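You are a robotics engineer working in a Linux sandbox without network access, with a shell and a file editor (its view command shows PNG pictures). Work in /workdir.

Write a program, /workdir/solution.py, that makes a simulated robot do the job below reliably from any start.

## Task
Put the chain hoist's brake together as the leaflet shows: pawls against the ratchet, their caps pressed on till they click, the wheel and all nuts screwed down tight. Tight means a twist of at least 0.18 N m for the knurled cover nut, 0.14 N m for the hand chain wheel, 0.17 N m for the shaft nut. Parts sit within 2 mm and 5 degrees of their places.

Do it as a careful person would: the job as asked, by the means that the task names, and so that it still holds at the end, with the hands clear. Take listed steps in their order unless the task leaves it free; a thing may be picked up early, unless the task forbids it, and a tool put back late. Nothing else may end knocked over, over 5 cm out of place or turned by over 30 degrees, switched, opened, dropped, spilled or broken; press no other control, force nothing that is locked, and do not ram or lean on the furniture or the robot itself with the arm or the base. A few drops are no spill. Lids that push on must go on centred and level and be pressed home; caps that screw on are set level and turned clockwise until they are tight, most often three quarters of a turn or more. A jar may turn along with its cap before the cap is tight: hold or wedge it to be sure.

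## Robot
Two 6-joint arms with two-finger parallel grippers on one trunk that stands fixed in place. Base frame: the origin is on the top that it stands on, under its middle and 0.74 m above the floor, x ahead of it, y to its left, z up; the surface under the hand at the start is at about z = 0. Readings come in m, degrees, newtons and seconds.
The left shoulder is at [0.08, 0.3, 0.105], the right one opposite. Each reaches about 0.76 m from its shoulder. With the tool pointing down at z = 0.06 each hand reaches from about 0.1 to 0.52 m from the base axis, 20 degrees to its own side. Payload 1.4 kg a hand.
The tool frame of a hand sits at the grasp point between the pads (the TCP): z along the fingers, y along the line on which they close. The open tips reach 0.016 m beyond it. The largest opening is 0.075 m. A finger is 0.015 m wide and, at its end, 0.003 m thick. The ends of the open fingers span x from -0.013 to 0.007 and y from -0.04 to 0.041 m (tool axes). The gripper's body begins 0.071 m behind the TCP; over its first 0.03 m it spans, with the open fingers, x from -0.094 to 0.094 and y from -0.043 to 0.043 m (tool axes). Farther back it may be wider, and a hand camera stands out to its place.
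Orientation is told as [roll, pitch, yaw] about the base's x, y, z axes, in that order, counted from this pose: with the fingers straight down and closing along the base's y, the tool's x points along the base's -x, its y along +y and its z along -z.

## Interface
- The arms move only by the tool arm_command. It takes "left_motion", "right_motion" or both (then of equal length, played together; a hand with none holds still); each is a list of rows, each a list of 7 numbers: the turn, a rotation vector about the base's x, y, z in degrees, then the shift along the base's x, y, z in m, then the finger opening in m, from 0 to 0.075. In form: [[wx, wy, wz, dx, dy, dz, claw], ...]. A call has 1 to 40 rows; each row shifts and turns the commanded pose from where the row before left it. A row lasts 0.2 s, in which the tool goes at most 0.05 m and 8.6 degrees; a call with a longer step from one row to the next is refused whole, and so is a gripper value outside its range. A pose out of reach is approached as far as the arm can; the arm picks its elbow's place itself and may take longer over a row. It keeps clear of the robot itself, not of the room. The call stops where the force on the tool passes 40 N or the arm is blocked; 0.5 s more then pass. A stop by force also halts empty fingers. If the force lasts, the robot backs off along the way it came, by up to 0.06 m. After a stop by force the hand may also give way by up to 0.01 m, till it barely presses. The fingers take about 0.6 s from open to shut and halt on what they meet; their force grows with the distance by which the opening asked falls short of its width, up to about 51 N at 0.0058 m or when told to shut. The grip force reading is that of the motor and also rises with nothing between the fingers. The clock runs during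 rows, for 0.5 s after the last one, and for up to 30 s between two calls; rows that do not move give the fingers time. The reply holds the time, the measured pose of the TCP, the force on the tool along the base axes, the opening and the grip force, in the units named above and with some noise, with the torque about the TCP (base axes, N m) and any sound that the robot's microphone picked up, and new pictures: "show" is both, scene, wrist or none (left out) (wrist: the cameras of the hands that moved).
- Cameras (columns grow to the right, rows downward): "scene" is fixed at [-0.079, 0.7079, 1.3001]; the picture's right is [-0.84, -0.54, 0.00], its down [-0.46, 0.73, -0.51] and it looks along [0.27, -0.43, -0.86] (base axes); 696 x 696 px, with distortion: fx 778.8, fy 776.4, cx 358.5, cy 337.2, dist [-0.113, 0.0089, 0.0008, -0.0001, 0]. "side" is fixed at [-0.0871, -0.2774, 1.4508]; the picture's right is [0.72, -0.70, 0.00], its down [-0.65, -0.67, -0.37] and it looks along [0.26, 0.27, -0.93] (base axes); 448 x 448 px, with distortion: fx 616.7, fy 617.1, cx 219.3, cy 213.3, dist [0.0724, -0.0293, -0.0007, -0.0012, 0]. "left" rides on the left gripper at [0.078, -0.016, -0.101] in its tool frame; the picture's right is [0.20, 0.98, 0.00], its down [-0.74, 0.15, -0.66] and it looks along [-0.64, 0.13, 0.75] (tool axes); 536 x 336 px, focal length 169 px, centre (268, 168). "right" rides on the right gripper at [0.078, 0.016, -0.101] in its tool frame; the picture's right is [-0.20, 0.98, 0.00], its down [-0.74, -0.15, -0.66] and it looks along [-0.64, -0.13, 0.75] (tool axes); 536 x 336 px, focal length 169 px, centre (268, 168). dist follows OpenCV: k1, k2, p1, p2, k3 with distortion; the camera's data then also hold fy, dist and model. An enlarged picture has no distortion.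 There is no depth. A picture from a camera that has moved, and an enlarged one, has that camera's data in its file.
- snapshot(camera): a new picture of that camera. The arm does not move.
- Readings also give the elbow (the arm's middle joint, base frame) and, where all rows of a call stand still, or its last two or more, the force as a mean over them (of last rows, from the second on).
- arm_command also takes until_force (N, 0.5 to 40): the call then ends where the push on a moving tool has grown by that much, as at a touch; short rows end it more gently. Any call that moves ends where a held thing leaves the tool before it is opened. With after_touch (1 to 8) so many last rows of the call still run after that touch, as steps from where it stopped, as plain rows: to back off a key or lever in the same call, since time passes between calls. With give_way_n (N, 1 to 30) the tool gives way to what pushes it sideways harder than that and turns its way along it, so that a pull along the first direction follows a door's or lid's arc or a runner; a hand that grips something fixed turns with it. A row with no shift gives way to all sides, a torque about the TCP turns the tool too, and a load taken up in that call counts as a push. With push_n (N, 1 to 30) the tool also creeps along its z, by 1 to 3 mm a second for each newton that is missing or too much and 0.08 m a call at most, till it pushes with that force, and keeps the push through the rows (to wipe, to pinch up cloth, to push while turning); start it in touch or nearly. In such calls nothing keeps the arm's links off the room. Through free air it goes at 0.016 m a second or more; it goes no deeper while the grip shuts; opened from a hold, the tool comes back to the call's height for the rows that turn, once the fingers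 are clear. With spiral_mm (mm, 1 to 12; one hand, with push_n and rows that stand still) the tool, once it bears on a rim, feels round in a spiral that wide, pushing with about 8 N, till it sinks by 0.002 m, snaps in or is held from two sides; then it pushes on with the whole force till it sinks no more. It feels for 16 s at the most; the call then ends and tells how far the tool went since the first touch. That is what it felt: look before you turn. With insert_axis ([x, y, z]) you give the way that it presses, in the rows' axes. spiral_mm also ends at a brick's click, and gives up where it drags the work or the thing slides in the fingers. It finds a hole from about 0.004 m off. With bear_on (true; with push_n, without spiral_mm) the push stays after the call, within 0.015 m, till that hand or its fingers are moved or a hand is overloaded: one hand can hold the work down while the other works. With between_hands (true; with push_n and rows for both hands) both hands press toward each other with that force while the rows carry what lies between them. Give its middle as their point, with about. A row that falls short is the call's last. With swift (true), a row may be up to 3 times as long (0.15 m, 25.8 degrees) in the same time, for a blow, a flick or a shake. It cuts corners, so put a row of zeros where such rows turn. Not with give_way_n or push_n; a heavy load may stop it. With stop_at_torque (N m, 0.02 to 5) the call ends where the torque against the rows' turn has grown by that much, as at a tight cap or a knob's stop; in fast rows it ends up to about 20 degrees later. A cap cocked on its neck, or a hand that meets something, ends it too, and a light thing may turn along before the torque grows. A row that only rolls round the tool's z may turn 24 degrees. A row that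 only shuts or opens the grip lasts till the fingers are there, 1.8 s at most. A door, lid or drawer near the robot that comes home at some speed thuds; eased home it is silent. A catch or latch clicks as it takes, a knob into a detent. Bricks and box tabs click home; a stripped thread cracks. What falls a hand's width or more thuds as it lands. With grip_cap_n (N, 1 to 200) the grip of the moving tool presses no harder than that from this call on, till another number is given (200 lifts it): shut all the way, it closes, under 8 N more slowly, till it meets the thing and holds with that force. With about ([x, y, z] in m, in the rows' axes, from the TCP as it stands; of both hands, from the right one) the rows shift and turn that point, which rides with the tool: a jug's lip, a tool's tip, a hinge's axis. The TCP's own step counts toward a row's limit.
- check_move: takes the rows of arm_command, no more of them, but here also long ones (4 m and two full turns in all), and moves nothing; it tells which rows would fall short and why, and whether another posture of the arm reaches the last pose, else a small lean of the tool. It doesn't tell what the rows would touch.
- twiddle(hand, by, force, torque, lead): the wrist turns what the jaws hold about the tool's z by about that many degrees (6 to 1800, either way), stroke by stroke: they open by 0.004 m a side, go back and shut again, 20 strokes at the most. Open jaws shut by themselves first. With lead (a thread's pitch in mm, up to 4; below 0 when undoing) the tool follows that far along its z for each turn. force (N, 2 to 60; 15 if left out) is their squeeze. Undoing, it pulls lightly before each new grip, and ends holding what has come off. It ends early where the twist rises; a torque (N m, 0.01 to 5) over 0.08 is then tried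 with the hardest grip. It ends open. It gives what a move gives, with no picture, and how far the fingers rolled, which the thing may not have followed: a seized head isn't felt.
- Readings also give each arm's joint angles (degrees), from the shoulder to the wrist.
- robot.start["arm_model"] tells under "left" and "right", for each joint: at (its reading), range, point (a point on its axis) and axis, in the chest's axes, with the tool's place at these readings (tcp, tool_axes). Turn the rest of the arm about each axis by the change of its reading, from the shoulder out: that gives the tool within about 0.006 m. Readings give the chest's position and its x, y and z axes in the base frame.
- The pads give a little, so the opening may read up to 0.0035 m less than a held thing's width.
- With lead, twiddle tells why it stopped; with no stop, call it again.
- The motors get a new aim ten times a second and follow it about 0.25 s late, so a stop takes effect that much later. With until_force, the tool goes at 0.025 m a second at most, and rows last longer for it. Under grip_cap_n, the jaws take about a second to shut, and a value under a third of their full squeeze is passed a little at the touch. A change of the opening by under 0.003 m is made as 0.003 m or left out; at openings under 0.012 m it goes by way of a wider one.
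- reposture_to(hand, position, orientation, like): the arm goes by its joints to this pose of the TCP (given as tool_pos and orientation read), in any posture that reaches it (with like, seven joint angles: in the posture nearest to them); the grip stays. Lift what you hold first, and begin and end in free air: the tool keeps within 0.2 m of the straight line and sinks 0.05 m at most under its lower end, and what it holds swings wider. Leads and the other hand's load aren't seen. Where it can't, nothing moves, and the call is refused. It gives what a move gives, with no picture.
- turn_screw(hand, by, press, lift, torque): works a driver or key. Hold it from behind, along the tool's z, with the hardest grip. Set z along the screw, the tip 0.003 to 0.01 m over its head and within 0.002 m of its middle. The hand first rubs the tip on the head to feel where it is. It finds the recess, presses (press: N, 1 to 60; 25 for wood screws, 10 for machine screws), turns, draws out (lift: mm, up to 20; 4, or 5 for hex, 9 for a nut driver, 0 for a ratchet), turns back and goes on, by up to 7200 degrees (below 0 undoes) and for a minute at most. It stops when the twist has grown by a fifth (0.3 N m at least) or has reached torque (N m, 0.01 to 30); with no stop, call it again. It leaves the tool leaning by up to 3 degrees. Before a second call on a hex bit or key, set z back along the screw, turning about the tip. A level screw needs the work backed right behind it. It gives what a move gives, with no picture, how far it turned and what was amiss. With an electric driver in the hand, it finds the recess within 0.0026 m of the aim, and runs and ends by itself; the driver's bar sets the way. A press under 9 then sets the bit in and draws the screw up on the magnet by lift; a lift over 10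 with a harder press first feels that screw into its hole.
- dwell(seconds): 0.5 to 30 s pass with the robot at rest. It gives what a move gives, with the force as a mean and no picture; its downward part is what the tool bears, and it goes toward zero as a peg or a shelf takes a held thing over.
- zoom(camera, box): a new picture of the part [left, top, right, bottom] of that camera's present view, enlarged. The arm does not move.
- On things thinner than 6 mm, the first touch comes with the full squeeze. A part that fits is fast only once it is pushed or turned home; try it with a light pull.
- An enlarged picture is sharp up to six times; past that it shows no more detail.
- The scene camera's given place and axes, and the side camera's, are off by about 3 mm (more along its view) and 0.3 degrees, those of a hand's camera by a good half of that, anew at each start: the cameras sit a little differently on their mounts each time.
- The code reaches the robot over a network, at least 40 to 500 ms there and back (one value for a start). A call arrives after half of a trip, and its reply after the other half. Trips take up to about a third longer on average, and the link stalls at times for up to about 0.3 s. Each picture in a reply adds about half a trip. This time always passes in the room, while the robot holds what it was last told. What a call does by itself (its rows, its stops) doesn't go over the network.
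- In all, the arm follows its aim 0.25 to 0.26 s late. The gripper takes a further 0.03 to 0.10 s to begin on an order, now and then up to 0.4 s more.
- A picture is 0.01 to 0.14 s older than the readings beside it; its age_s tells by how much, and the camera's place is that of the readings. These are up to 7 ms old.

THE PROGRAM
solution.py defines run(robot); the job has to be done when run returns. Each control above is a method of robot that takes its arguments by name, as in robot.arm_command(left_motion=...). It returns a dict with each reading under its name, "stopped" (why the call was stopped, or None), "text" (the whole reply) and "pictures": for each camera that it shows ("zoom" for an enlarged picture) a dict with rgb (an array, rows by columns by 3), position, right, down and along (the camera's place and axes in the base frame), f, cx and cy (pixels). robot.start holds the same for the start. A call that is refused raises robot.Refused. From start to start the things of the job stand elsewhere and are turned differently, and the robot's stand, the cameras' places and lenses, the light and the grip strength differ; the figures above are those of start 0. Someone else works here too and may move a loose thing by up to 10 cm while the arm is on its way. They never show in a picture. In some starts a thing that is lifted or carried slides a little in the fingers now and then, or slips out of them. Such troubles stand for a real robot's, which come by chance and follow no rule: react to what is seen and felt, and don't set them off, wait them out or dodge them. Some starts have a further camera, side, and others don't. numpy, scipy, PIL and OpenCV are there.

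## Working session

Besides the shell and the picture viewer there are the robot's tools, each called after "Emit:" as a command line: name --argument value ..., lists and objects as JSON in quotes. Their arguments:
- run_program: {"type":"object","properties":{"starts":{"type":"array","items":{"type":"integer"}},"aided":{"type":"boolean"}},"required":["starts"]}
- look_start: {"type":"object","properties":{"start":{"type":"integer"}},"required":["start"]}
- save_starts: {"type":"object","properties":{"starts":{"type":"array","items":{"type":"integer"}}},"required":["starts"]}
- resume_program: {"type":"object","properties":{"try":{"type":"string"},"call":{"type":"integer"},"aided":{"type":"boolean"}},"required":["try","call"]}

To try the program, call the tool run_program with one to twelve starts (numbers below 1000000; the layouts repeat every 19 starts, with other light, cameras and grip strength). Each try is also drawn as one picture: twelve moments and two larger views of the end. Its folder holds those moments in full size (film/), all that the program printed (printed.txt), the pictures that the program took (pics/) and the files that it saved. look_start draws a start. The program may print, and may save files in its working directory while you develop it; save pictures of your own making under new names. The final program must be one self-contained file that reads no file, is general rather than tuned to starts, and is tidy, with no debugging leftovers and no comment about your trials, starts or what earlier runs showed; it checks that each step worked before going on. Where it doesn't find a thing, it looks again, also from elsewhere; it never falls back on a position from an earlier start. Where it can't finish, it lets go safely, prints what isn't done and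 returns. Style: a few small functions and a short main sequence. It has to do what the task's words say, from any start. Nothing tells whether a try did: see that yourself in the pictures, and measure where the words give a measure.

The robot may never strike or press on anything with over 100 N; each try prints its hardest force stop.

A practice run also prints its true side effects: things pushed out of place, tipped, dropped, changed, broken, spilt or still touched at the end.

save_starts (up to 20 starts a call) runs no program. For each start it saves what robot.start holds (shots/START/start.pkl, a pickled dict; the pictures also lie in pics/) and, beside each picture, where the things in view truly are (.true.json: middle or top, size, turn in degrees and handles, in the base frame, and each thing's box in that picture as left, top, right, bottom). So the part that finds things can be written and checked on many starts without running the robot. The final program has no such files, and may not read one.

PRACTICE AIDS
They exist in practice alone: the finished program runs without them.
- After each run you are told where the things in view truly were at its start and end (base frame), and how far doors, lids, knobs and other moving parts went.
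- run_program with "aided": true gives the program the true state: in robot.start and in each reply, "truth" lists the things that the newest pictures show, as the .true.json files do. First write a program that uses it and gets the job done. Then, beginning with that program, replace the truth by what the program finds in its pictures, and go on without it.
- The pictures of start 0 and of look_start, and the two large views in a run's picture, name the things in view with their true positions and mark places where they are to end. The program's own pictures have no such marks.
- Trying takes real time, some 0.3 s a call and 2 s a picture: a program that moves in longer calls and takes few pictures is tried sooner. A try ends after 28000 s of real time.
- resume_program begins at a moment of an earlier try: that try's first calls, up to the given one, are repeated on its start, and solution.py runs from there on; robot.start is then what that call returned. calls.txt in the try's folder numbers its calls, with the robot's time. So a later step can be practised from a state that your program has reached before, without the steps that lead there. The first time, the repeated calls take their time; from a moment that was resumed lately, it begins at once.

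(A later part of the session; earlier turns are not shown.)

View /workdir/runs/048_start322/film.png

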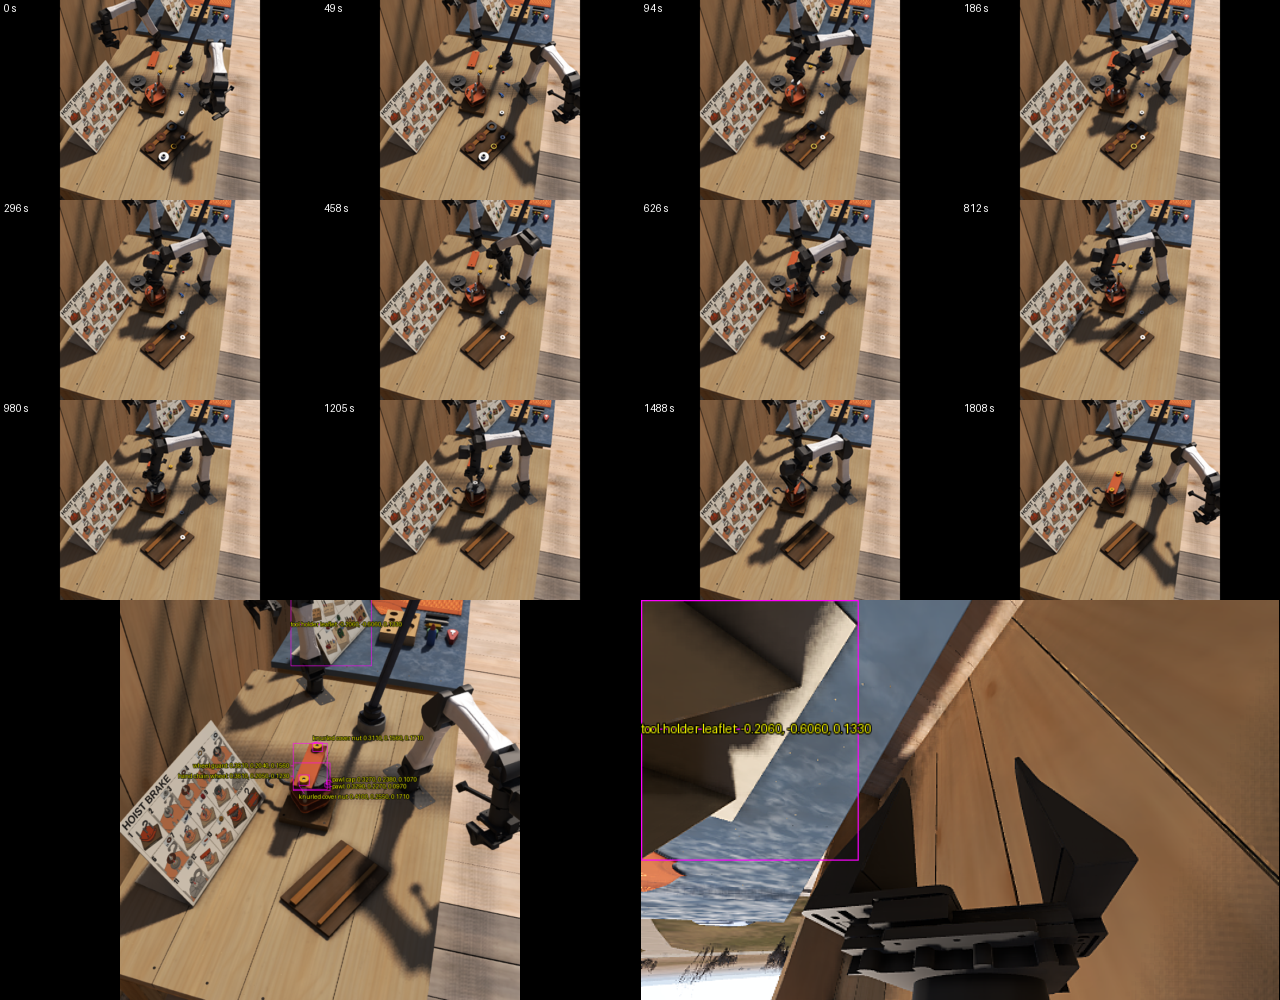

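```bash
cd /workdir; ls; cmp solution.py /tmp/solution_048.py && echo same; wc -l solution.py src/*.py; ls runs | tail -15; ls runs/048_start322
```

```text
dev
mont.py
pics
runs
shots
solution.py
src
start0
tr.py
same
  2023 solution.py
   129 src/a_geom.py
   267 src/b_models.py
   265 src/c_vision.py
   202 src/d_arm.py
   317 src/e_plan.py
    87 src/e_seek.py
   179 src/f_bench.py
   142 src/g_survey.py
   321 src/h_skills.py
   144 src/i_main.py
  4076 total
045_start197
046_start197
047_start197
048_start304
048_start305
048_start307
048_start308
048_start310
048_start311
048_start312
048_start314
048_start317
048_start318
048_start319
048_start322
calls.txt
film
film.png
pics
printed.txt
solution.py
```

```bash
cd /workdir; cat runs/048_start322/printed.txt; wc -l runs/048_start322/calls.txt; grep -n -i "block\|stop" runs/048_start322/calls.txt | head -40
```

```text
Mishap: the right arm was stopped on its way: stopped in row 21 (right hand): the arm was blocked; the commanded pose is now the measured one.
Mishap: the hand chain wheel is not well in the hand.
1090 runs/048_start322/calls.txt
```

```bash
cd /workdir; cat src/e_plan.py
```

```text
# ---------------------------------------------------------------- planning

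TILTS = np.r_[-40:1:10, 5:46:5]
MARGIN = 6
FINGERTIPS = (turn("x", [[0], [-25], [25]]) @ turn("y", np.arange(-40, 1, 10)) @ DOWN @ shift(*-TIP)).reshape(-1, 4, 4)
FEET = (300, -300)
ROBOT = [rod(50, 0, 60, -5), rod(22, 0, 900, -55), *(rod(40, 0, 160, 60, y) for y in FEET)]
KEEP_OUT = [rod(48, 0, 93, -8), rod(42, 0, 900, -62), *(rod(52, 0, 160, 60, y) for y in FEET),
            *(Prism(hull(rectangle(33, 117, 60, y), rectangle(44, 90, 60, y)), 0, 62) for y in FEET)]


def finger_balls():
    """Balls (x, y, z, radius) that fill one finger whose pad lies at y = 0."""
    balls = []
    for z in (13.5, 10, 6, 2, -3, -8, -14, -21, -28, -36, -45, -55, -66, -77):
        front = np.interp(-z, [-15, 62, 63], [-6, -72, -72])
        radius = np.interp(-z, [-15, 12, 62], [1.5, 3.8, 13])
        count = int((6 - front - 2 * radius) / (1.5 * radius + 1.5)) + 2
        balls += [(x, radius, z, radius) for x in np.linspace(front + radius, 6.5 - radius, count)]
    return np.array(balls)


def body_balls():
    rail = [(x, y, -86, 14) for x in np.linspace(-82, -2, 5) for y in np.linspace(-33, 33, 4)]
    guides = [(x, y, -70, 9) for x in (-88, -76) for y in (-36, -18, 0, 18, 36)]
    motor = [(-44, 0, z, 36) for z in (-125, -150, -175)]
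    bracket = [(x, 0, -128 + (x + 12) * 0.15, 16) for x in np.linspace(-12, 70, 6)]
    return np.array(rail + guides + motor + bracket + [(88, y, -111, 20) for y in (-14, 14)], float)


FINGER_BALLS, BODY_BALLS = finger_balls(), body_balls()
FOREARM_BALLS = np.linspace([0, 0, 30], [FOREARM[0], 0, FOREARM[1]], 6)
WRIST_BALLS = np.array([(0, 0, -WRIST / 2), (0, 0, -WRIST), (35, 0, -WRIST)])


def hand_balls(opening):
    finger = FINGER_BALLS + [0, opening / 2, 0, 0]
    return np.vstack([finger, finger * [1, -1, 1, 1], BODY_BALLS])


def load_balls(kind, grasp):
    """Balls along the lower edges of a held part, in the tool's frame."""
    points = np.vstack([np.insert(s.rim[::3], 2, s.bottom + 2, 1) for s in kind.room])
    return np.insert(apply(inv(grasp), np.vstack([points, [0, 0, 2]])), 3, 2, 1)


def clearance(centres, radii, solids, enough=30):
    """The least gap between the solids and a set of balls, for each of many such sets."""
    points, radii = centres.reshape(-1, 3), np.broadcast_to(radii, centres.shape[:-1]).ravel()
    gaps = np.full(len(points), float(enough))
    low, (x, y) = points[:, 2] - radii - enough, points[:, :2].T.copy()
    for solid in solids:
        near = np.flatnonzero((low < solid.top) & (np.abs(x - solid.middle[0]) < solid.radius + enough + radii))
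        near = near[np.abs(y[near] - solid.middle[1]) < solid.radius + enough + radii[near]]
        gaps[near] = np.minimum(gaps[near], solid.distance(points[near]) - radii[near])
    return gaps.reshape(centres.shape[:-1]).min(-1)


def link_balls(frames):
    return np.concatenate([apply(frames[1], FOREARM_BALLS), apply(frames[2], WRIST_BALLS)], 1)


def self_clearance(arm, motors, balls):
    """By how much the arm stays out of the room that the robot keeps round itself, going by its readings."""
    frames = [arm.foot @ frame for frame in chain(motors)]
    centres = apply(frames[-1], balls[:, :3])
    off_upper_arm = apply(inv(frames[0]), centres)
    off_upper_arm[..., 2] -= off_upper_arm[..., 2].clip(-60, UPPER_ARM)
    return np.min([(norm(off_upper_arm, axis=-1) - balls[:, 3] - 36).min(-1),
                   clearance(centres, balls[:, 3], KEEP_OUT, 40),
                   clearance(link_balls(frames), 40, KEEP_OUT[:2], 40)], 0)


def grasp_poses(kind):
    """The tool's poses in the part's frame, by tilt and side, with the pads centred on the part at its grip level."""
    hands = turn("y", -TILTS) @ DOWN
    x, _, z = np.moveaxis(apply(hands, PAD), -1, 0)
    touching = np.where(z < z.min(1, keepdims=True) + kind.level - kind.tips, x, np.nan)
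    hands = shift(-(np.nanmin(touching, 1) + np.nanmax(touching, 1)) / 2, 0, kind.tips - z.min(1)) @ hands
    return turn("z", kind.yaws) @ shift(kind.offsets) @ hands[:, None]


def awkwardness(arm, tools, rise, opening, solids):
    """A cost for going straight down from rise above to each tool pose; infinite where that cannot be done."""
    motors = arm.motors_for(tools)
    room = np.minimum(leeway(motors), leeway(arm.motors_for(shift(z=rise) @ tools)))
    cost, reached = np.full(room.shape, np.inf), room > 2
    if reached.any():
        balls = hand_balls(opening)
        centres = apply(tools[reached], balls[:, :3])
        gap = clearance(centres, balls[:, 3] + (balls[:, 2] < -5) * 1.5, [*solids, arm.neighbour], 10)
        heights = centres[..., 2] - balls[:, 3]
        gap = np.minimum(gap, heights[:, balls[:, 2] < -50].min(1) - 4) * (heights.min(1) > -0.5)
        body = self_clearance(arm, motors[reached], balls) + 8
        strain = 8 / room[reached] + np.abs(motors[reached, 4:]).sum(1) / 200 + (35 - body).clip(0) / 10
        strain += (90 - motors[reached, 2]).clip(0) / 50
        cost[reached] = np.where(np.minimum(gap, body) > 0, 4 / (gap.clip(0) + 1) + strain, np.inf)
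    return cost


def picking(arm, kind, pose, solids):
    """The cost of each grasp of a lying part. The fingertips may touch what it lies on."""
    tools = shift(z=max(0, 2.5 - kind.tips)) @ pose @ grasp_poses(kind)
    costs = awkwardness(arm, tools, 30, min(OPEN, kind.width + 2 * MARGIN), solids)
    return costs + np.square((TILTS[:, None] - 22) / 15) + (TILTS[:, None] > 40) + np.abs(kind.offsets) / 5


@dataclass
class Carry:
    """An arm with a part, the tool's pose in the part's frame, the pose in which the part is let go, how far the
    hand can turn it there, and how far the fingers are apart if they only pull it."""
    cost: float
    arm: Arm
    part: Part
    grasp: np.ndarray
    goal: np.ndarray
    sweep: int = 0
    opening: float = 0

    @property
    def pose(self):
        return self.arm.tool @ inv(self.grasp)

    @property
    def height(self):
        return self.pose[2, 3] - self.goal[2, 3]

    @property
    def centred(self):
        return norm(self.pose[:2, 3] - self.goal[:2, 3]) < 8

    @property
    def yaw(self):
        return yaw_of(inv(self.goal) @ self.pose)

    @property
    def held(self):
        return -4 < self.arm.width - self.part.kind.width < 3.5 and self.arm.opening == 0 and self.arm.squeeze > 10

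    def tool(self, height, yaw=0):
        """The tool's pose with the part above its goal and turned."""
        return shift(z=height) @ self.goal @ turn("z", yaw) @ self.grasp


def best_first(ways):
    return sorted((way for way in ways if np.isfinite(way.cost)), key=lambda way: way.cost)


def carries(arms, part, solids, goal, rise=30, sweeps=(0,)):
    """The ways to take a part to a goal in one grip, best first.

    The part comes down on the goal from rise above it, and can there be turned clockwise by one of the sweeps.
    """
    kind = part.kind
    grasps = grasp_poses(kind)
    goals = goal @ turn("z", np.arange(0, 360, kind.period or 10))
    ends = shift(z=max(0, 0.5 - kind.tips)) @ goals[:, None, None] @ (grasps if kind.period else grasps[:, :1])
    opening, found = kind.width + (3 if any(sweeps) else 1) * MARGIN, []
    for arm in arms:
        taking, landing = picking(arm, kind, part.pose, solids), awkwardness(arm, ends, rise, opening, solids)
        turning = awkwardness(arm, ends, 20, opening, solids) if any(sweeps) else landing
        for sweep in sweeps:
            placing = np.max([landing, *(np.roll(turning, k, 0) for k in range(sweep // 10 + 1))], 0)
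            costs = taking + placing.min(0) + (sweeps[0] - sweep) / 10
            for tilt, yaw in np.argwhere(np.isfinite(costs)):
                like = yaw if kind.period else 0
                end = goals[placing[:, tilt, like].argmin()] @ turn("z", kind.yaws[like] - kind.yaws[yaw])
                found.append(Carry(costs[tilt, yaw], arm, part, grasps[tilt, yaw], end, sweep))
    return best_first(found)


def free_spots(kind, solids, near, count):
    """Poses on the table with room round a part, most of them near a given pose."""
    spots = shift(*random.uniform((200, -420), (480, 420), (600, 2)).T) @ turn("z", random.uniform(0, 360, 600))
    spots = spots[clearance(apply(spots, kind.footprint), 0, solids, 40) > 35]
    return spots[np.argsort(norm(spots[:, :2, 3] - near[:2, 3], axis=1) * random.random(len(spots)))[:count]]


def relays(arms, part, solids, goal, rise, sweeps):
    """Carries to free places on the table from which the goal is easy to reach, best first."""
    found = []
    for spot in free_spots(part.kind, solids, goal, 80):
        for onward in carries(arms, Part(part.kind, spot), solids, goal, rise, sweeps)[:1]:
            for carry in carries(arms, part, solids, spot):
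                carry.cost += onward.cost + norm(spot[:3, 3] - part.pose[:3, 3]) / 300
                found.append(carry)
    return best_first(found)


def landing(arm, kind, grasp, spots, solids):
    """The cost and the pose for letting a part go over one of the spots, as low and as upright as may be."""
    drops, ends = np.array([[1], [10], [20]]), turn("y", np.arange(-70, 56, 5)) @ DOWN @ inv(grasp)
    ends = ends[lean_of(ends).argsort()[:8]]
    goals = spots[:, None, None] @ shift(z=drops - kind.lowest(ends)) @ ends
    falls_back = lean_of(ends) > (105 if kind.height > 10 else 82)
    costs = awkwardness(arm, goals @ grasp, 25, kind.width + MARGIN, solids)
    costs += lean_of(ends) / 3 + 15 * falls_back + drops / 5
    return costs.min(), goals.reshape(-1, 4, 4)[costs.argmin()]


def turnovers(arms, part, solids):
    """Ways to grip a part that leans or lies on its side or back and to let it go more upright, best first."""
    kind, place, found = part.kind, part.kind.place(part.pose), []
    x, y, z = (part.pose @ turn("z", kind.yaws if kind.period else np.arange(0, 360, 10)))[:, :3, 1].T
    if lean_of(part.pose) < 10 or np.abs(z).min() > 0.45:
        return found
    middle = (inv(place) @ part.pose @ shift(z=kind.height / 2))[2, 3]
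    yaws = np.unique(np.degrees(np.arctan2(-x, y))[np.abs(z) < np.abs(z).min() + 0.15].round(-1))
    tools = place @ grasp_poses(replace(kind, yaws=yaws, level=middle + 2, tips=max(1, middle - 5), offsets=0))
    spots = free_spots(kind, solids, place, 30)
    for arm in arms:
        taking = awkwardness(arm, tools, 30, min(OPEN, kind.width + 2 * MARGIN), solids)
        for tilt, yaw in [(t, k) for t, row in enumerate(taking) for k in row.argsort()[:2] if np.isfinite(row[k])]:
            grasp = inv(part.pose) @ tools[tilt, yaw]
            cost, goal = landing(arm, kind, grasp, spots, solids)
            found.append(Carry(taking[tilt, yaw] + cost, arm, part, grasp, goal))
    return best_first(found)


def viewpoints(arms, middle, radius, solids):
    """Arms and tool poses for a close look from a new side at what lies round a point, clearest first."""
    tools = shift(*middle) @ turn("z", np.arange(0, 360, 20)[:, None, None]) @ turn("y", [[-5], [-20], [-35]]) @ DOWN
    tools, found = (shift(z=np.array([55, 90, 140])) @ tools).reshape(-1, 4, 4), []
    ring = np.insert(circle(radius, *middle[:2], corners=12), 2, middle[2], 1)
    screens = [solid.planes for solid in solids if solid.top > middle[2]]
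    for arm in arms:
        former = arm.camera()[:3, 3]
        for cost, tool in zip(awkwardness(arm, shift(z=-15) @ tools, 15, OPEN, solids), tools):
            if np.isfinite(cost):
                eye = (tool @ arm.mount)[:3, 3]
                covered = np.any([hidden(ring, eye, planes) for planes in screens], 0).mean()
                cost += 10 * covered + norm(eye - middle) / 40 + max(0, 110 - norm(eye - former)) / 15
                found.append((cost + 1.5 * random.random(), arm, tool))
    return [view[1:] for view in sorted(found, key=lambda view: view[0])]


def poking(arm, part, tools, way, opening, solids):
    """The best of these tool poses for moving a part along a way with the fingertips."""
    tools = tools.reshape(-1, 4, 4)
    near = solids + part.solids() if part.kind.hole < 10 or opening else solids
    costs = awkwardness(arm, tools, 30, opening, near) + awkwardness(arm, way @ tools, 30, opening, solids)
    return Carry(costs.min(), arm, part, inv(part.pose) @ tools[costs.argmin()], way @ part.pose, opening=opening)


def topples(arms, part, solids):
    """Ways to push a flat part that stands on its edge over onto its underside, best first."""
    if abs(lean_of(part.pose) - 90) > 30 or part.kind.height > 10:
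        return []
    behind = shift(*(part.pose @ shift(3, 3, 22))[:2, 3], part.kind.bounds(part.pose)[:, 2].max() - 5)
    tools = behind @ turn("z", np.arange(0, 360, 20)[:, None]) @ FINGERTIPS
    return best_first(poking(arm, part, tools, shift(*-24 * part.pose[:2, 2]), 0, solids) for arm in arms)


def pulls(arms, part, solids):
    """Ways to pull a part to where it can be gripped, with the fingertips behind it or in its hole, best first."""
    kind, place, found = part.kind, part.kind.place(part.pose), []
    points = kind.bounds(part.pose)
    points[:, 2] = points[:, 2].clip(place[2, 3] + 3)
    room = min(8, clearance(points[None], 0, solids)[0] - 1)
    hands = shift(z=min(7, kind.height / 2)) @ FINGERTIPS
    for yaw, length in itertools.product(range(0, 360, 15), (60, 100)):
        ways = turn("z", yaw) @ shift(-np.linspace(length / 4, length, 4)) @ turn("z", -yaw)
        if clearance(apply(ways, points), 0, solids).min() < room:
            continue
        ahead, aside, _ = apply(inv(place @ turn("z", yaw)), points).T
        behind = ahead[np.abs(aside) < kind.width / 4 + 5].max() + np.array([[8], [16], [24]])
        hooks = [(place @ turn("z", yaw) @ shift(behind) @ hands, kind.width / 2)]
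        if kind.hole > 10:
            inside = shift(*(part.pose - place)[:3, 3]) @ place @ turn("z", np.arange(0, 360, 30)[:, None])
            hooks.append((inside @ shift(-3) @ hands, 0))
        onward = min(picking(arm, kind, ways[-2] @ levelled(part.pose), solids).min() for arm in arms)
        for arm, (tools, opening) in itertools.product(arms, hooks):
            found.append(poking(arm, part, tools, ways[-1], opening, solids))
            found[-1].cost += onward
    return best_first(found)


def path_gaps(arm, path, balls, solids):
    frames = arm.frames(path)
    centres = apply(frames[-1], balls[:, :3])
    return np.min([clearance(centres, balls[:, 3], solids), clearance(link_balls(frames), 52, solids),
                   (centres[..., 2] - balls[:, 3]).min(1) - 20, self_clearance(arm, path, balls) + 5 - arm.caution], 0)


def plan_path(arm, goal, balls, solids, laden):
    """Joint readings that lead to the goal by a short way with room to spare. A load is kept low."""
    ends, solids, room = np.array([arm.motors, goal]), [*solids, arm.neighbour], 18 if laden else 28
    end_gaps = path_gaps(arm, ends, balls, solids)

    def rated(knots):
        corners = [ends[0], *np.clip(knots, LOWEST + 2, HIGHEST - 2), ends[1]]
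        legs = [np.linspace(a, b, int(np.abs(b - a).max() / 2.5) + 2)[1:] for a, b in zip(corners, corners[1:])]
        path = np.vstack([ends[:1], *legs])
        tools = chain(path)[-1]
        steps = norm(np.diff(tools[:, :3, 3], axis=0), axis=1) + 3 * norm(np.diff(path, axis=0), axis=1)
        travelled = np.cumsum(steps)
        wanted = np.minimum(end_gaps[0] - 1 + 0.25 * travelled, end_gaps[1] - 1 + 0.25 * (travelled[-1] - travelled))
        lack = (wanted.clip(None, room) - path_gaps(arm, path[1:], balls, solids)).clip(0)
        toll = 1 + tools[1:, 2, 3] / (100 if laden else 400) + lack * (1 if laden else 0.5)
        return steps @ toll + 30 * lack.max(), lack.max(), knots, path[1:]

    straight = ends[0] + np.outer([0.15, 0.5, 0.85], ends[1] - ends[0])
    best = rated(straight)
    for attempt in range(400):
        if best[1] < 1 and (attempt > 250 if laden else attempt == 0 or attempt > 70):
            break
        if attempt < 6:
            knots = straight - [0, 7 * (attempt + 1), 0, 0, 0, 0]
        else:
            jolts = random.normal(size=(3, 6)) * random.choice([2, 5, 5 + attempt / 15])
            knots = best[2] + jolts * (random.random((3, 6)) < 0.4)
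        best = min(best, rated(knots), key=lambda rating: rating[0])
    if best[1] > 10:
        raise Trouble(f"there is no free path for the {arm.side} arm")
    return best[3]
```

```bash
cd /workdir; cat src/f_bench.py src/g_survey.py
```

```text
# ---------------------------------------------------------------- the bench and what the robot knows of it

class Bench:
    def __init__(self, robot):
        self.robot = robot
        self.arms = [Arm(robot, side) for side in ("left", "right")]
        self.parts, self.bad_grips, self.cameras, self.first_views = [], [], {}, {}
        self.busy, self.step, self.carry = list(self.arms), None, None

    def all_of(self, kind):
        return [part for part in self.parts if part.kind is kind and not part.fitted]

    @property
    def hoist(self):
        return self.all_of(HOIST)[0].pose

    @property
    def clicked(self):
        return any(sound in arm.heard for arm in self.arms for sound in ("snap", "click"))

    def solids(self, without=None):
        return ROBOT + [solid for part in self.parts if part is not without for solid in part.solids()]

    def make_way(self, arm=None):
        """Parks all arms but this one."""
        for other in [other for other in self.busy if other is not arm]:
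            parked = shift(90, 640 * other.outward, 140) @ turn("z", 85 * other.outward) @ turn("y", -12) @ DOWN
            self.drive(other, parked, OPEN)
            self.busy.remove(other)

    def travel(self, arm, tool, opening=None):
        self.make_way(arm)
        self.busy = [arm]
        self.drive(arm, tool, opening)

    def drive(self, arm, tool, opening):
        """Takes the tool to a pose round all that is known."""
        balls = hand_balls(arm.width if opening is None else max(arm.width, opening))
        held = self.carry.part if self.carry and self.carry.arm is arm and self.carry.held else None
        if held:
            balls = np.vstack([balls, load_balls(held.kind, self.carry.grasp)])
        path = plan_path(arm, arm.motors_for(tool), balls, self.solids(held), held is not None)
        if not arm.run(path, opening=opening):
            raise Trouble(f"the {arm.side} arm was stopped on its way: {arm.reply['stopped']}")
        arm.command = arm.reading

    def first_allowed(self, options):
        """The first of the carries whose grip has not failed before and is clear of the robot itself, or None."""
        for carry in options:
            tool = carry.part.pose @ carry.grasp
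            if not any(arm is carry.arm and norm(difference(bad, tool)) < 12 for arm, bad in self.bad_grips):
                self.make_way(carry.arm)
                if carry.arm.is_allowed(shift(*-10 * tool[:2, 3] / norm(tool[:2, 3])) @ tool):
                    return carry
                self.bad_grips.append((carry.arm, tool))
        return None

    def gauge(self, arm, doubt=0.0, screens=()):
        """Corrects the arm's errors from a picture of the hoist. The parts on it have play, so they only guide."""
        middle = self.hoist @ shift(z=PLATE + 35)
        view = arm.look(middle[:3, 3], 85 + 60 * doubt)
        view.screens += screens
        fitted = [part for part in self.parts if part.fitted]
        frame = [solid.placed(inv(middle) @ self.hoist) for solid in MECHANISM]
        model = frame + [solid.placed(inv(middle) @ part.pose) for part in fitted for solid in part.kind.model]
        if doubt:
            found = best_fit(model, view, middle, doubt * np.array([3, 3, 3, 10, 10, 10]), pivot=arm.tool)
        else:
            found = fit(model, view, middle, [1, 1, 1, 3, 3, 3])
        trace("gauge", arm, view, model, found, middle)
        if found.score < 0.3:
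            return False
        view.screens += [planes for part in fitted for planes in part.screens(0.8)]
        exact = fit(frame, view, found.pose, [.1, .1, .1, .8, .8, .3], FINE)
        trace("exact", arm, view, frame, exact, found.pose)
        found.pose = exact.pose
        arm.learn(view, found, middle, [.1, .1, .1, .15, .15, .15])
        return True

    def calibrate(self, arm):
        """Looks at the hoist from three sides."""
        x, y, _ = self.hoist[:3, 3] - arm.foot[:3, 3]
        doubt = 1
        for side, tilt, height, back in ((0, 30, 230, 90), (40, 22, 210, 70), (-40, 22, 210, 70)):
            tools = (self.hoist @ turn("z", np.degrees(np.arctan2(y, x)) - yaw_of(self.hoist) + side)
                     @ shift(-back - np.arange(0, 200, 10), 0, height) @ turn("y", -tilt) @ DOWN)
            for tool in tools[arm.can_reach(tools)][:1]:
                self.travel(arm, tool, OPEN)
                if self.gauge(arm, doubt):
                    doubt = 0.25
        if doubt == 1:
            raise Trouble(f"the {arm.side} hand's camera does not recognise the hoist")

    def approach(self, part, pose):
        """Takes a hand to where its camera has a free view of a part in a pose, and gives its arm, or None."""
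        middle = apply(pose, np.array([0, 0, part.kind.height / 2]))
        solids = [*self.solids(part), rod(part.kind.radius, 0, middle[2], *middle[:2])]
        for arm, tool in viewpoints(self.arms, middle, min(part.kind.radius, 30), solids)[:1]:
            self.travel(arm, tool, OPEN)
            return arm
        return None

    def close_view(self, arm, part, guess, doubt):
        view = arm.look(apply(guess, np.array([0, 0, part.kind.height / 2])), 0.8 * part.kind.radius + 6 + 2.2 * doubt)
        view.screens += [s.planes + [0, 0, 0, 0.3] for s in self.solids(part) if s.top > part.kind.lowest(guess) + 1]
        return view

    def examine(self, arm, part, guess, spread):
        """Fits a part's model to a close picture of where it is thought to be."""
        view = self.close_view(arm, part, guess, max(spread[3:]))
        found = part_fit(part.kind, view, guess, spread)
        trace("held" if arm.opening == 0 else "sight", arm, view, part.kind.model, found, guess)
        return view, found

    def inspect(self, part):
        """Looks at a part that has gone astray from one side after another, till two looks agree on how it lies."""
        kind, axes = part.kind, []
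        for doubt in (10, 5, 5, 5):
            if not (arm := self.approach(part, part.pose)):
                return False
            view = self.close_view(arm, part, part.pose, doubt + 2)
            found = fallen_fit(kind, view, part.pose, doubt, self.solids(part))
            trace("inspect", arm, view, kind.model, found, part.pose, float(lean_of(found.pose)))
            if found.score < 0.4:
                return False
            part.pose = shift(z=max(0, -kind.lowest(found.pose))) @ found.pose
            axes.append(apply(part.pose, np.array([(0, 0, -10), (0, 0, 20)])))
            if any(norm(axis - axes[-1], axis=1).max() < 6 for axis in axes[:-1]):
                return True
        return False

    def sight(self, arm, part, doubt):
        """Finds a lying part near where it is thought to be. From one on a known level, the hand learns its height."""
        lean = 3 if part.astray else 0.5
        view, found = self.examine(arm, part, part.pose, [lean, lean, 1 + doubt, doubt, doubt, min(doubt, 2)])
        if found.score < 0.4:
            raise Trouble(f"the {part.kind.name} is not where it was")
        pose = found.pose
        if not part.astray:
            arm.learn(view, found, shift(z=part.pose[2, 3] - pose[2, 3]) @ levelled(pose), [.5, .5, 1e3, 1e3, 1e3, .3])
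            pose, eye = arm.camera() @ inv(view.pose) @ pose, arm.camera()[:3, 3]
            pose = shift(*(part.pose[2, 3] - pose[2, 3]) / (pose[2, 3] - eye[2]) * (pose[:3, 3] - eye)) @ levelled(pose)
        part.pose = turned_like(pose, part.pose) if part.kind.round else pose

    def measure_grasp(self, carry):
        """Measures how the part lies in the hand, and tells whether it was seen there."""
        for spread in ([3, 3, 5, 2, 2, 2], [12, 12, 12, 4, 4, 4]):
            found = self.examine(carry.arm, carry.part, carry.pose, spread)[1]
            if found.score > 0.4:
                pose = turned_like(found.pose, carry.pose) if carry.part.kind.round else found.pose
                carry.grasp = inv(pose) @ carry.arm.tool
                return True
        return False

    def check_grasp(self, carry):
        if not (carry.held and self.measure_grasp(carry)):
            raise Trouble(f"the {carry.part.kind.name} is not well in the hand")

    def find_on_pin(self, carry, height, spread, arm=None):
        """Looks for a part that has been let go over its seat, with this arm as it stands or else from a new side.
        Gives the part's pose counted from the seat, or None."""
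        part, goal = carry.part, carry.goal
        part.pose = turned_like(goal @ shift(z=height), part.pose)
        if not (arm := arm or self.approach(part, part.pose)):
            return None
        self.gauge(arm, screens=part.screens(1))
        found = self.examine(arm, part, part.pose, spread)[1]
        offset = inv(goal) @ found.pose
        trace(f"SEAT {found.score:.2f} {untwist(offset)}")
        if found.score < 0.4 or offset[2, 3] < -1.8 or norm(offset[:2, 3]) > 6:
            return None
        part.pose = goal @ shift(z=max(0, offset[2, 3])) @ turn("z", yaw_of(offset))
        return offset


def trace(*details):
    pass


# ---------------------------------------------------------------- finding things

def overview_from(bench, camera, pose):
    picture = bench.robot.snapshot(camera=camera)["pictures"][camera]
    screens = [solid.planes for solid in ROBOT] + [planes for arm in bench.arms for planes in arm.bulk()]
    return Overview(bench.robot, camera, picture, pose, screens)


def fixed_overviews(bench):
    """Whole pictures of the fixed cameras, whose places are corrected by where they see the hoist."""
    for camera in ("scene", "side"):
        if camera in bench.robot.start["pictures"]:
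            overview = overview_from(bench, camera, bench.cameras.get(camera))
            if camera not in bench.cameras and bench.all_of(HOIST):
                found, view = overview.find(HOIST, bench.hoist @ grid(10, (-20, 21), (-20, 21))), overview.view
                if found.score > sure(HOIST):
                    view.pose = bench.cameras[camera] = shift(*(bench.hoist - found.pose)[:3, 3]) @ view.pose
            yield overview


def overviews(bench):
    """Whole pictures: of the fixed cameras with the arms as they are and parked, then of the hands from ever more
    places."""
    if bench.busy:
        yield from fixed_overviews(bench)
        bench.make_way()
    yield from fixed_overviews(bench)
    for swings in ((-60, 0), (-100, -30, 30)):
        for arm in bench.arms:
            for swing in swings:
                bench.travel(arm, arm.frames(np.array([swing * arm.outward, -25, 90, 84, 0, 0]))[-1], 0)
                yield overview_from(bench, arm.side, arm.camera())
            yield from fixed_overviews(bench)


def vacant(kind, taken, spots):
    """Those of the spots for a thing that are not taken by others."""
    spots = spots.reshape(-1, 4, 4)
    for other in taken:
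        spots = spots[norm(spots[:, :2, 3] - other.pose[:2, 3], axis=1) > (28 if other.kind is kind else 8)]
    return spots


def places(kind, taken):
    """Where a thing may stand on the table."""
    return vacant(kind, taken, grid(spacing(kind), (100, 760) if isinstance(kind, Fixture) else (-50, 680)))


def covers(parts):
    return [planes for part in parts for planes in part.screens(3)]


def seek(bench, kinds):
    """Looks from one place after another till things of these kinds are found. The best guesses fill the gaps."""
    missing, guesses = list(kinds), {}
    for overview in overviews(bench):
        overview.cover(covers(bench.parts))
        for kind in list(missing):
            found = overview.find(kind, places(kind, bench.all_of(kind)))
            if found.score > sure(kind):
                missing.remove(kind)
                new = [Part(kind, found.pose)] + [Part(k, found.pose @ pose) for k, pose in ON_REST if kind is REST]
                bench.parts += new
                overview.cover(covers(new))
            elif found.score > 0.6 * sure(kind):
                guesses.setdefault(kind, []).append(found)
        if not missing:
            return
    for kind in set(missing) - {REST}:
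        unclaimed = [guess for guess in guesses.get(kind, [])
                     if all(norm(guess.pose[:2, 3] - part.pose[:2, 3]) > kind.radius for part in bench.parts)]
        if unclaimed:
            bench.parts.append(Part(kind, max(unclaimed).pose))


def on_top(bench, spots):
    """Places on the table, each raised onto what stands there."""
    for solid in bench.solids()[len(ROBOT):]:
        if 20 < solid.radius < 200:
            spots[solid.distance(spots[:, :3, 3]) < 0, 2, 3] = solid.top
    return spots


def near_guesses(bench, part, taken):
    """Good fits from close by, for a part that was over the hoist and may lie or lean on it."""
    kind = part.kind
    spots = on_top(bench, shift(*part.pose[:2, 3]) @ shift(*np.vstack([(0, 0), circle(25, corners=6)]).T))
    for _ in range(3 if spots[0, 2, 3] > PLATE - 1 else 0):
        if arm := bench.approach(part, spots[0]):
            view = bench.close_view(arm, part, spots[0], 20)
            fits = sorted((fallen_fit(kind, view, spot, 12, bench.solids()) for spot in spots), reverse=True)
            trace("near", arm, view, kind.model, fits[0], spots[0])
            yield from (found for found in fits if found.score > sure(kind) and len(vacant(kind, taken, found.pose)))


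def far_guesses(bench, part, taken):
    """Fits from whole pictures, ever farther from a part's last place, and in the end on other parts too."""
    kind = part.kind
    for overview, reach in zip(overviews(bench), itertools.count(120, 60)):
        overview.cover(covers(bench.all_of(LEAFLET) + (taken if reach < 250 else [])))
        spots = places(kind, taken)
        spots = on_top(bench, spots[norm(spots[:, :2, 3] - part.pose[:2, 3], axis=1) < reach])
        if overview.camera in bench.first_views:
            spots = overview.changes(bench.first_views[overview.camera], kind, spots)
        found = overview.find(kind, spots, bench.solids())
        if found.score > 0.65 * sure(kind):
            yield found


def find_again(bench, part):
    """Looks for a part that has gone astray, and checks each guess from close by."""
    bench.carry = None
    bench.make_way()
    bench.parts.remove(part)
    taken = [other for other in bench.parts if isinstance(other.kind, Kind)]
    for found in itertools.chain(near_guesses(bench, part, taken), far_guesses(bench, part, taken)):
        taken.append(Part(part.kind, found.pose, astray=True))
        if bench.inspect(taken[-1]):
            bench.parts.append(taken[-1])
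            return
    raise Lost(f"the {part.kind.name} is nowhere to be seen")


def survey(bench):
    """Finds the fixtures, gauges both arms against the hoist, and finds the loose parts."""
    bench.parts = []
    for arm in bench.arms:
        arm.find_fingers()
    seek(bench, [HOIST, LEAFLET, REST])
    if not bench.all_of(HOIST):
        raise Trouble("the hoist is nowhere to be seen")
    for arm in bench.arms:
        bench.calibrate(arm)
    bench.make_way()
    seek(bench, ON_TABLE)
    bench.make_way()
    for overview in fixed_overviews(bench):
        overview.cover(covers(part for part in bench.parts if isinstance(part.kind, Kind)))
        bench.first_views[overview.camera] = overview
    trace("SURVEYED", None, None, bench)
```

```bash
cd /workdir; head -c 2500 runs/048_start322/calls.txt; ls runs/048_start322/pics | head -30; ls runs/048_start322/pics | wc -l; ls runs/048_start322/film
```

```text
1 0.1 s zoom
2 0.4 s zoom
3 0.7 s snapshot
4 2.2 s zoom
5 4.9 s zoom
6 14.5 s zoom
7 20.3 s arm_command
8 23.1 s arm_command
9 23.2 s zoom
10 25.9 s arm_command
11 26.0 s zoom
12 30.0 s arm_command
13 30.1 s zoom
14 35.1 s arm_command
15 41.6 s arm_command
16 41.7 s zoom
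17 48.9 s arm_command
18 49.0 s snapshot
19 49.9 s zoom
20 52.1 s zoom
21 53.0 s zoom
22 54.9 s zoom
23 56.5 s zoom
24 57.6 s zoom
25 58.6 s zoom
26 59.2 s zoom
27 59.9 s zoom
28 60.5 s zoom
29 61.1 s zoom
30 62.0 s zoom
31 63.1 s zoom
32 64.3 s zoom
33 65.0 s snapshot
34 65.6 s snapshot
35 66.3 s zoom
36 67.5 s check_move
37 70.9 s arm_command
38 71.0 s zoom
39 72.2 s arm_command
40 73.0 s arm_command
41 74.4 s arm_command
42 75.4 s arm_command
43 76.8 s arm_command
44 77.9 s arm_command
45 79.5 s arm_command
46 79.6 s zoom
47 80.9 s arm_command
48 82.3 s arm_command
49 83.3 s arm_command
50 84.7 s arm_command
51 86.2 s arm_command
52 87.2 s arm_command
53 88.4 s arm_command
54 88.5 s zoom
55 93.5 s arm_command
56 93.6 s zoom
57 94.8 s arm_command
58 95.8 s arm_command
59 96.6 s arm_command
60 97.6 s arm_command
61 97.7 s zoom
62 99.1 s arm_command
63 100.3 s arm_command
64 101.5 s arm_command
65 102.5 s arm_command
66 119.5 s arm_command
67 120.5 s arm_command
68 121.3 s arm_command
69 122.6 s arm_command
70 122.7 s zoom
71 123.7 s arm_command
72 124.8 s arm_command
73 125.7 s arm_command
74 126.7 s arm_command
75 126.8 s zoom
76 128.1 s arm_command
77 129.3 s arm_command
78 130.6 s arm_command
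79 131.8 s arm_command
80 132.8 s arm_command
81 149.6 s arm_command
82 150.7 s arm_command
83 151.5 s arm_command
84 152.9 s arm_command
85 153.0 s zoom
86 154.1 s arm_command
87 155.1 s arm_command
88 155.9 s arm_command
89 156.9 s arm_command
90 157.9 s arm_command
91 158.9 s arm_command
92 159.0 s zoom
93 160.4 s arm_command
94 161.6 s arm_command
95 162.6 s arm_command
96 163.6 s arm_command
97 164.7 s arm_command
98 165.9 s arm_command
99 166.9 s arm_command
100 167.9 s arm_command
101 168.9 s arm_command
102 169.9 s arm_command
103 170.9 s arm_command
104 171.9 s arm_command
105 172.9 s arm_command
106 174.0 s arm_command
107 175.0 s arm_command
108 176.0 s arm_command
109 177.0 s arm_command
110 178.0 s arm_command
111 179.0 s arm_command
112 179.8 s arm_command
113 180.8 s arm_command
114 181.8 s arm_command
115 182.8 s arm_command
116 183.6 s arm_command
117 184.7 s arm_command
118 185.7 s arm_command
119 186.7 s arm_command
120 187.7 s arm_command
121 188.5 s arm_command
122 189.5 s arm000_left.json
000_left.png
000_right.json
000_right.png
000_scene.json
000_scene.png
000_side.json
000_side.png
001_zoom.json
001_zoom.png
002_zoom.json
002_zoom.png
003_scene.json
003_scene.png
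004_zoom.json
004_zoom.png
005_zoom.json
005_zoom.png
006_zoom.json
006_zoom.png
011_zoom.json
011_zoom.png
014_zoom.json
014_zoom.png
016_zoom.json
016_zoom.png
021_zoom.json
021_zoom.png
024_scene.json
024_scene.png
356
00_0s.png
01_49s.png
02_94s.png
03_186s.png
04_296s.png
05_458s.png
06_626s.png
07_812s.png
08_980s.png
09_1205s.png
10_1488s.png
11_1808s.png
```

```bash
cd /workdir; grep -n snapshot runs/048_start322/calls.txt; ls runs/048_start322/pics | grep -v zoom | grep png | tr '\n' ' '; cat src/d_arm.py
```

```text
3:3 0.7 s snapshot
18:18 49.0 s snapshot
33:33 65.0 s snapshot
34:34 65.6 s snapshot
361:361 473.0 s snapshot
492:492 694.4 s snapshot
589:589 837.9 s snapshot
000_left.png 000_right.png 000_scene.png 000_side.png 003_scene.png 024_scene.png 041_scene.png 042_side.png 398_scene.png 535_scene.png 635_scene.png # ---------------------------------------------------------------- one arm

OPEN = 75
BACKLASH = np.array([.16, .07, .07, .06, .08, .04])
TIP = np.array([7, 0, 16])
PAD = np.vstack([np.linspace((7, 0, -4), TIP), np.linspace(TIP, (-5, 0, 16)), np.linspace((-5, 0, 16), (-22, 0, -4))])
FINGER = np.array([(6, 15, 3), (-6, 15, 3), (6, -12, 7.6), (-29, -12, 5),
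                   (7, -62, 27), (-72, -62, 20), (7, -82, 27), (-72, -82, 20)])


def hand_solids(width):
    """Corners of the two fingers and of their rail, in the tool's frame."""
    fingers = [[(x, s * (width / 2 + y), z) for x, z, thickness in FINGER for y in (0, thickness)] for s in (1, -1)]
    rail = list(itertools.product((-96, 10), (-46, 46), (-63, -100)))
    return [np.array(corners, float) for corners in (*fingers, rail)]


class Arm:
    """Takes and gives true poses. The errors of joints, foot, camera mount and sag are learnt from pictures."""

    def __init__(self, robot, side):
        self.robot, self.side = robot, side
        self.outward = 1 if side == "left" else -1
        self.foot = shift(60, 300 * self.outward)
        self.errors = np.r_[np.zeros(6), 0, -0.8, 0, 0, 0, -1.5, np.zeros(6), 0.25, 0.3, 0]
        self.doubt = np.diag(np.square([1, .7, .7, 4, 3, 4, .4, .4, .1, 15, 10, 3,
                                        .2, .2, .2, 1.5, 1.5, 1.5, .4, .4, .3]))
        self.motors, self.lag, self.heard, self.caution = None, np.zeros(6), "", 0
        self.note(robot.start)
        self.command, self.opening = self.reading, OPEN
        self.picture = robot.start["pictures"][side]
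        self.mount, self.table = inv(self.reading) @ camera_pose(self.picture), View(self.picture).table

    @property
    def neighbour(self):
        """The room that the other arm takes up when it is parked."""
        return Prism(rectangle(50, 200, 62, -485 * self.outward), 0, 420)

    def note(self, reply):
        rotation = Rotation.from_euler("xyz", reply[self.side + "_orientation"], degrees=True).as_rotvec(degrees=True)
        self.reading = twist([*rotation, *1000 * np.array(reply[self.side + "_tool_pos"])]) @ DOWN
        self.take_up(solve(inv(self.foot) @ self.reading))
        self.width = 1000 * reply[self.side + "_width"]
        self.squeeze, self.reply = reply[self.side + "_finger_force"], reply
        self.heard += "".join(line for line in reply["text"].splitlines() if "heard" in line)

    def take_up(self, motors):
        """Keeps track of how the links trail their motors within the backlash."""
        if self.motors is not None:
            self.lag = np.clip(self.lag - (motors - self.motors), -BACKLASH, BACKLASH)
        self.motors = motors

    @staticmethod
    def slack(joints, errors):
        """By how much the joints stand off their readings."""
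        upper, fore, hand = np.radians(np.moveaxis(np.cumsum(joints[..., 1:4], -1), -1, 0))
        at_wrist = np.sin(hand)
        at_elbow = np.sin(fore) + 0.3 * at_wrist
        loads = np.stack([at_elbow + 1.2 * np.sin(upper), at_elbow, at_wrist], -1)
        return errors[:6] + np.insert(loads * errors[18:], [0, 3, 3], 0, -1)

    def frames(self, motors, errors=None):
        errors = self.errors if errors is None else errors
        foot = self.foot @ twist(errors[6:12])
        return [foot @ frame for frame in chain(motors + self.slack(motors, errors))]

    def motors_for(self, tool):
        joints = solve(inv(self.foot @ twist(self.errors[6:12])) @ tool)
        return joints - self.slack(joints - self.slack(joints, self.errors), self.errors)

    @property
    def tool(self):
        return self.frames(self.motors + self.lag)[-1]

    def camera(self, errors=None):
        errors = self.errors if errors is None else errors
        return self.frames(self.motors + self.lag, errors)[-1] @ twist(errors[12:18]) @ self.mount

    def learn(self, view, found, truth, spread):
        """Corrects the errors from the sighting of a thing whose pose is known to within the spread."""
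        seen, errors = inv(view.pose) @ found.pose, self.errors
        self.doubt[9:12, 9:12] += 0.3 ** 2 * np.eye(3)
        noise = inv(found.certainty + 1e-4 * np.eye(6)) + np.diag(np.square(spread))
        for _ in range(3):
            trials = errors + np.vstack([np.zeros(len(errors)), 0.01 * np.eye(len(errors))])
            misses = np.array([untwist(inv(self.camera(trial) @ seen) @ truth) for trial in trials])
            slopes = (misses[1:] - misses[0]).T / 0.01
            gain = self.doubt @ slopes.T @ inv(slopes @ self.doubt @ slopes.T + noise)
            errors = self.errors - gain @ (misses[0] + slopes @ (self.errors - errors))
        self.errors, self.doubt = errors, self.doubt - gain @ slopes @ self.doubt

    def find_fingers(self):
        """Corrects the camera's mount from where it sees the fingertips."""
        view = self.look(apply(self.tool, np.array([0, 0, 3.0])), 38)
        view.screens = []
        found = best_fit(finger_outlines(self.width), view, self.tool, [.15, .15, .15, 2, 2, 2])
        if found.score > 0.5:
            self.mount = inv(found.pose) @ self.tool @ self.mount
            self.doubt[15:18, 15:18] = 0.3 ** 2 * np.eye(3)
        return found.score > 0.5

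    def screens(self):
        return [ConvexHull(apply(self.tool, corners)).equations - [0, 0, 0, 1.5] for corners in hand_solids(self.width)]

    def bulk(self):
        """Rough screens for the whole arm."""
        joints = [frame[:3, 3] for frame in (*self.frames(self.motors)[:4], self.tool @ shift(-44, 0, -90))]
        cube = np.array(list(itertools.product((-36, 36), repeat=3)))
        links = [ConvexHull(np.vstack([a + cube, b + cube])).equations for a, b in zip(joints, joints[1:])]
        return links + self.screens()

    def look(self, point, radius):
        """An enlarged picture of what lies around a point."""
        whole = View(self.picture, self.camera(), self.screens(), self.table)
        return enlarge(self.robot, self.side, whole, point, radius)

    def aim(self):
        """The true pose that the present command stands for."""
        return self.frames(solve(inv(self.foot) @ self.command))[-1]

    def can_reach(self, poses, margin=1):
        return leeway(self.motors_for(poses)) > margin

    def is_allowed(self, pose):
        step = difference(self.command, self.foot @ chain(self.motors_for(pose))[-1]) / 6
        reply = self.robot.check_move(**{self.side + "_motion": [[*step[:3], *step[3:] / 1000, 0.03]] * 6})
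        return "no clear posture" not in reply["text"]

    def run(self, path, pace=35, swing=7.5, opening=None, **options):
        """Moves along a path of joint readings, by at most pace mm and swing degrees a row."""
        path = np.vstack([solve(inv(self.foot) @ self.command), path])
        tools = chain(path)[-1]
        steps = difference(tools[:-1], tools[1:])
        time = np.cumsum([0, *np.maximum(norm(steps[:, :3], axis=1) / swing, norm(steps[:, 3:], axis=1) / pace)])
        ticks = np.linspace(0, time[-1], int(time[-1]) + 2)
        tools = self.foot @ chain(np.column_stack([np.interp(ticks, time, joint) for joint in path.T]))[-1]
        self.command = tools[-1]
        if np.ptp(path, axis=0).max() > 10:
            self.take_up(path[int(0.85 * (len(path) - 1))])
        free = self.play(difference(tools[:-1], tools[1:]), opening, **options)
        if norm(difference(self.command, self.reading)[3:]) > 18 + 0.05 * norm(steps[:, 3:], axis=1).sum():
            self.command, self.caution = self.reading, min(12, self.caution + 6)
            raise Trouble(f"the {self.side} arm is kept from its way")
        return free

    def play(self, steps, opening=None, **options):
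        """Sends rows of turns and shifts, and tells whether they ran to their end."""
        self.opening = self.opening if opening is None else float(np.clip(opening, 0, OPEN))
        rows = [[*step[:3], *step[3:] / 1000, self.opening / 1000] for step in steps]
        for first in range(0, len(rows), 40):
            self.note(self.robot.arm_command(**{self.side + "_motion": rows[first:first + 40]}, **options))
            if self.reply["stopped"]:
                self.command = self.reading
                return False
        return True

    def follow(self, poses, **options):
        motors = self.motors_for(poses)
        if leeway(motors).min() < -1.5:
            raise Trouble(f"the {self.side} arm cannot reach there")
        return self.run(motors, **options)

    def move(self, pose, **options):
        """Moves the tool along a straight line."""
        start = self.aim()
        step = difference(start, pose)
        return self.follow(np.array([moved(start, step * t) for t in np.linspace(0, 1, 9)[1:]]), **options)

    def highest(self, pose, rise):
        """The pose raised by as much of the rise as the arm can manage."""
        poses = shift(z=np.linspace(0, rise, 21)) @ pose
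        return poses[max(0, np.argmin([*self.can_reach(poses), False]) - 1)]

    def jaws(self, opening, **options):
        self.play(np.zeros((1, 6)), opening, **options)

    def bear_down(self, force, seconds=0.6, **options):
        return self.play(np.zeros((round(seconds / 0.2), 6)), push_n=force, insert_axis=[0, 0, -1], **options)

    def relax(self):
        """Ends a push, which has bent the wrist away from its command. A stop brings the two together again."""
        self.play(np.tile([0, 0, 0, 0, 0, 1.0], (6, 1)), until_force=0.5)
        self.command = self.reading

    def trim(self, gain):
        """Makes later moves take up the error that is left against the present aim."""
        self.command = moved(self.command, gain * difference(self.aim(), self.tool))

    def settle(self, pose, within=0.8):
        """Comes down to a pose in free air, each time by the same way, so that friction and backlash repeat."""
        for run_up in (1, 1.6, 2.2, 2.8):
            motors, above = self.motors_for(np.array([pose, self.highest(pose, 8)]))
            self.run(above + run_up * np.sign(above - motors) * [.5, .5, 0, 0, .7, .7], pace=12)
            self.run(motors, pace=4)
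            error = norm(difference(pose, self.tool)[3:])
            self.trim(0.7 if error > 1.5 else 0.5)
            if error < within:
                return
        if error > 6:
            raise Trouble(f"the {self.side} arm does not get to where it is sent")
```

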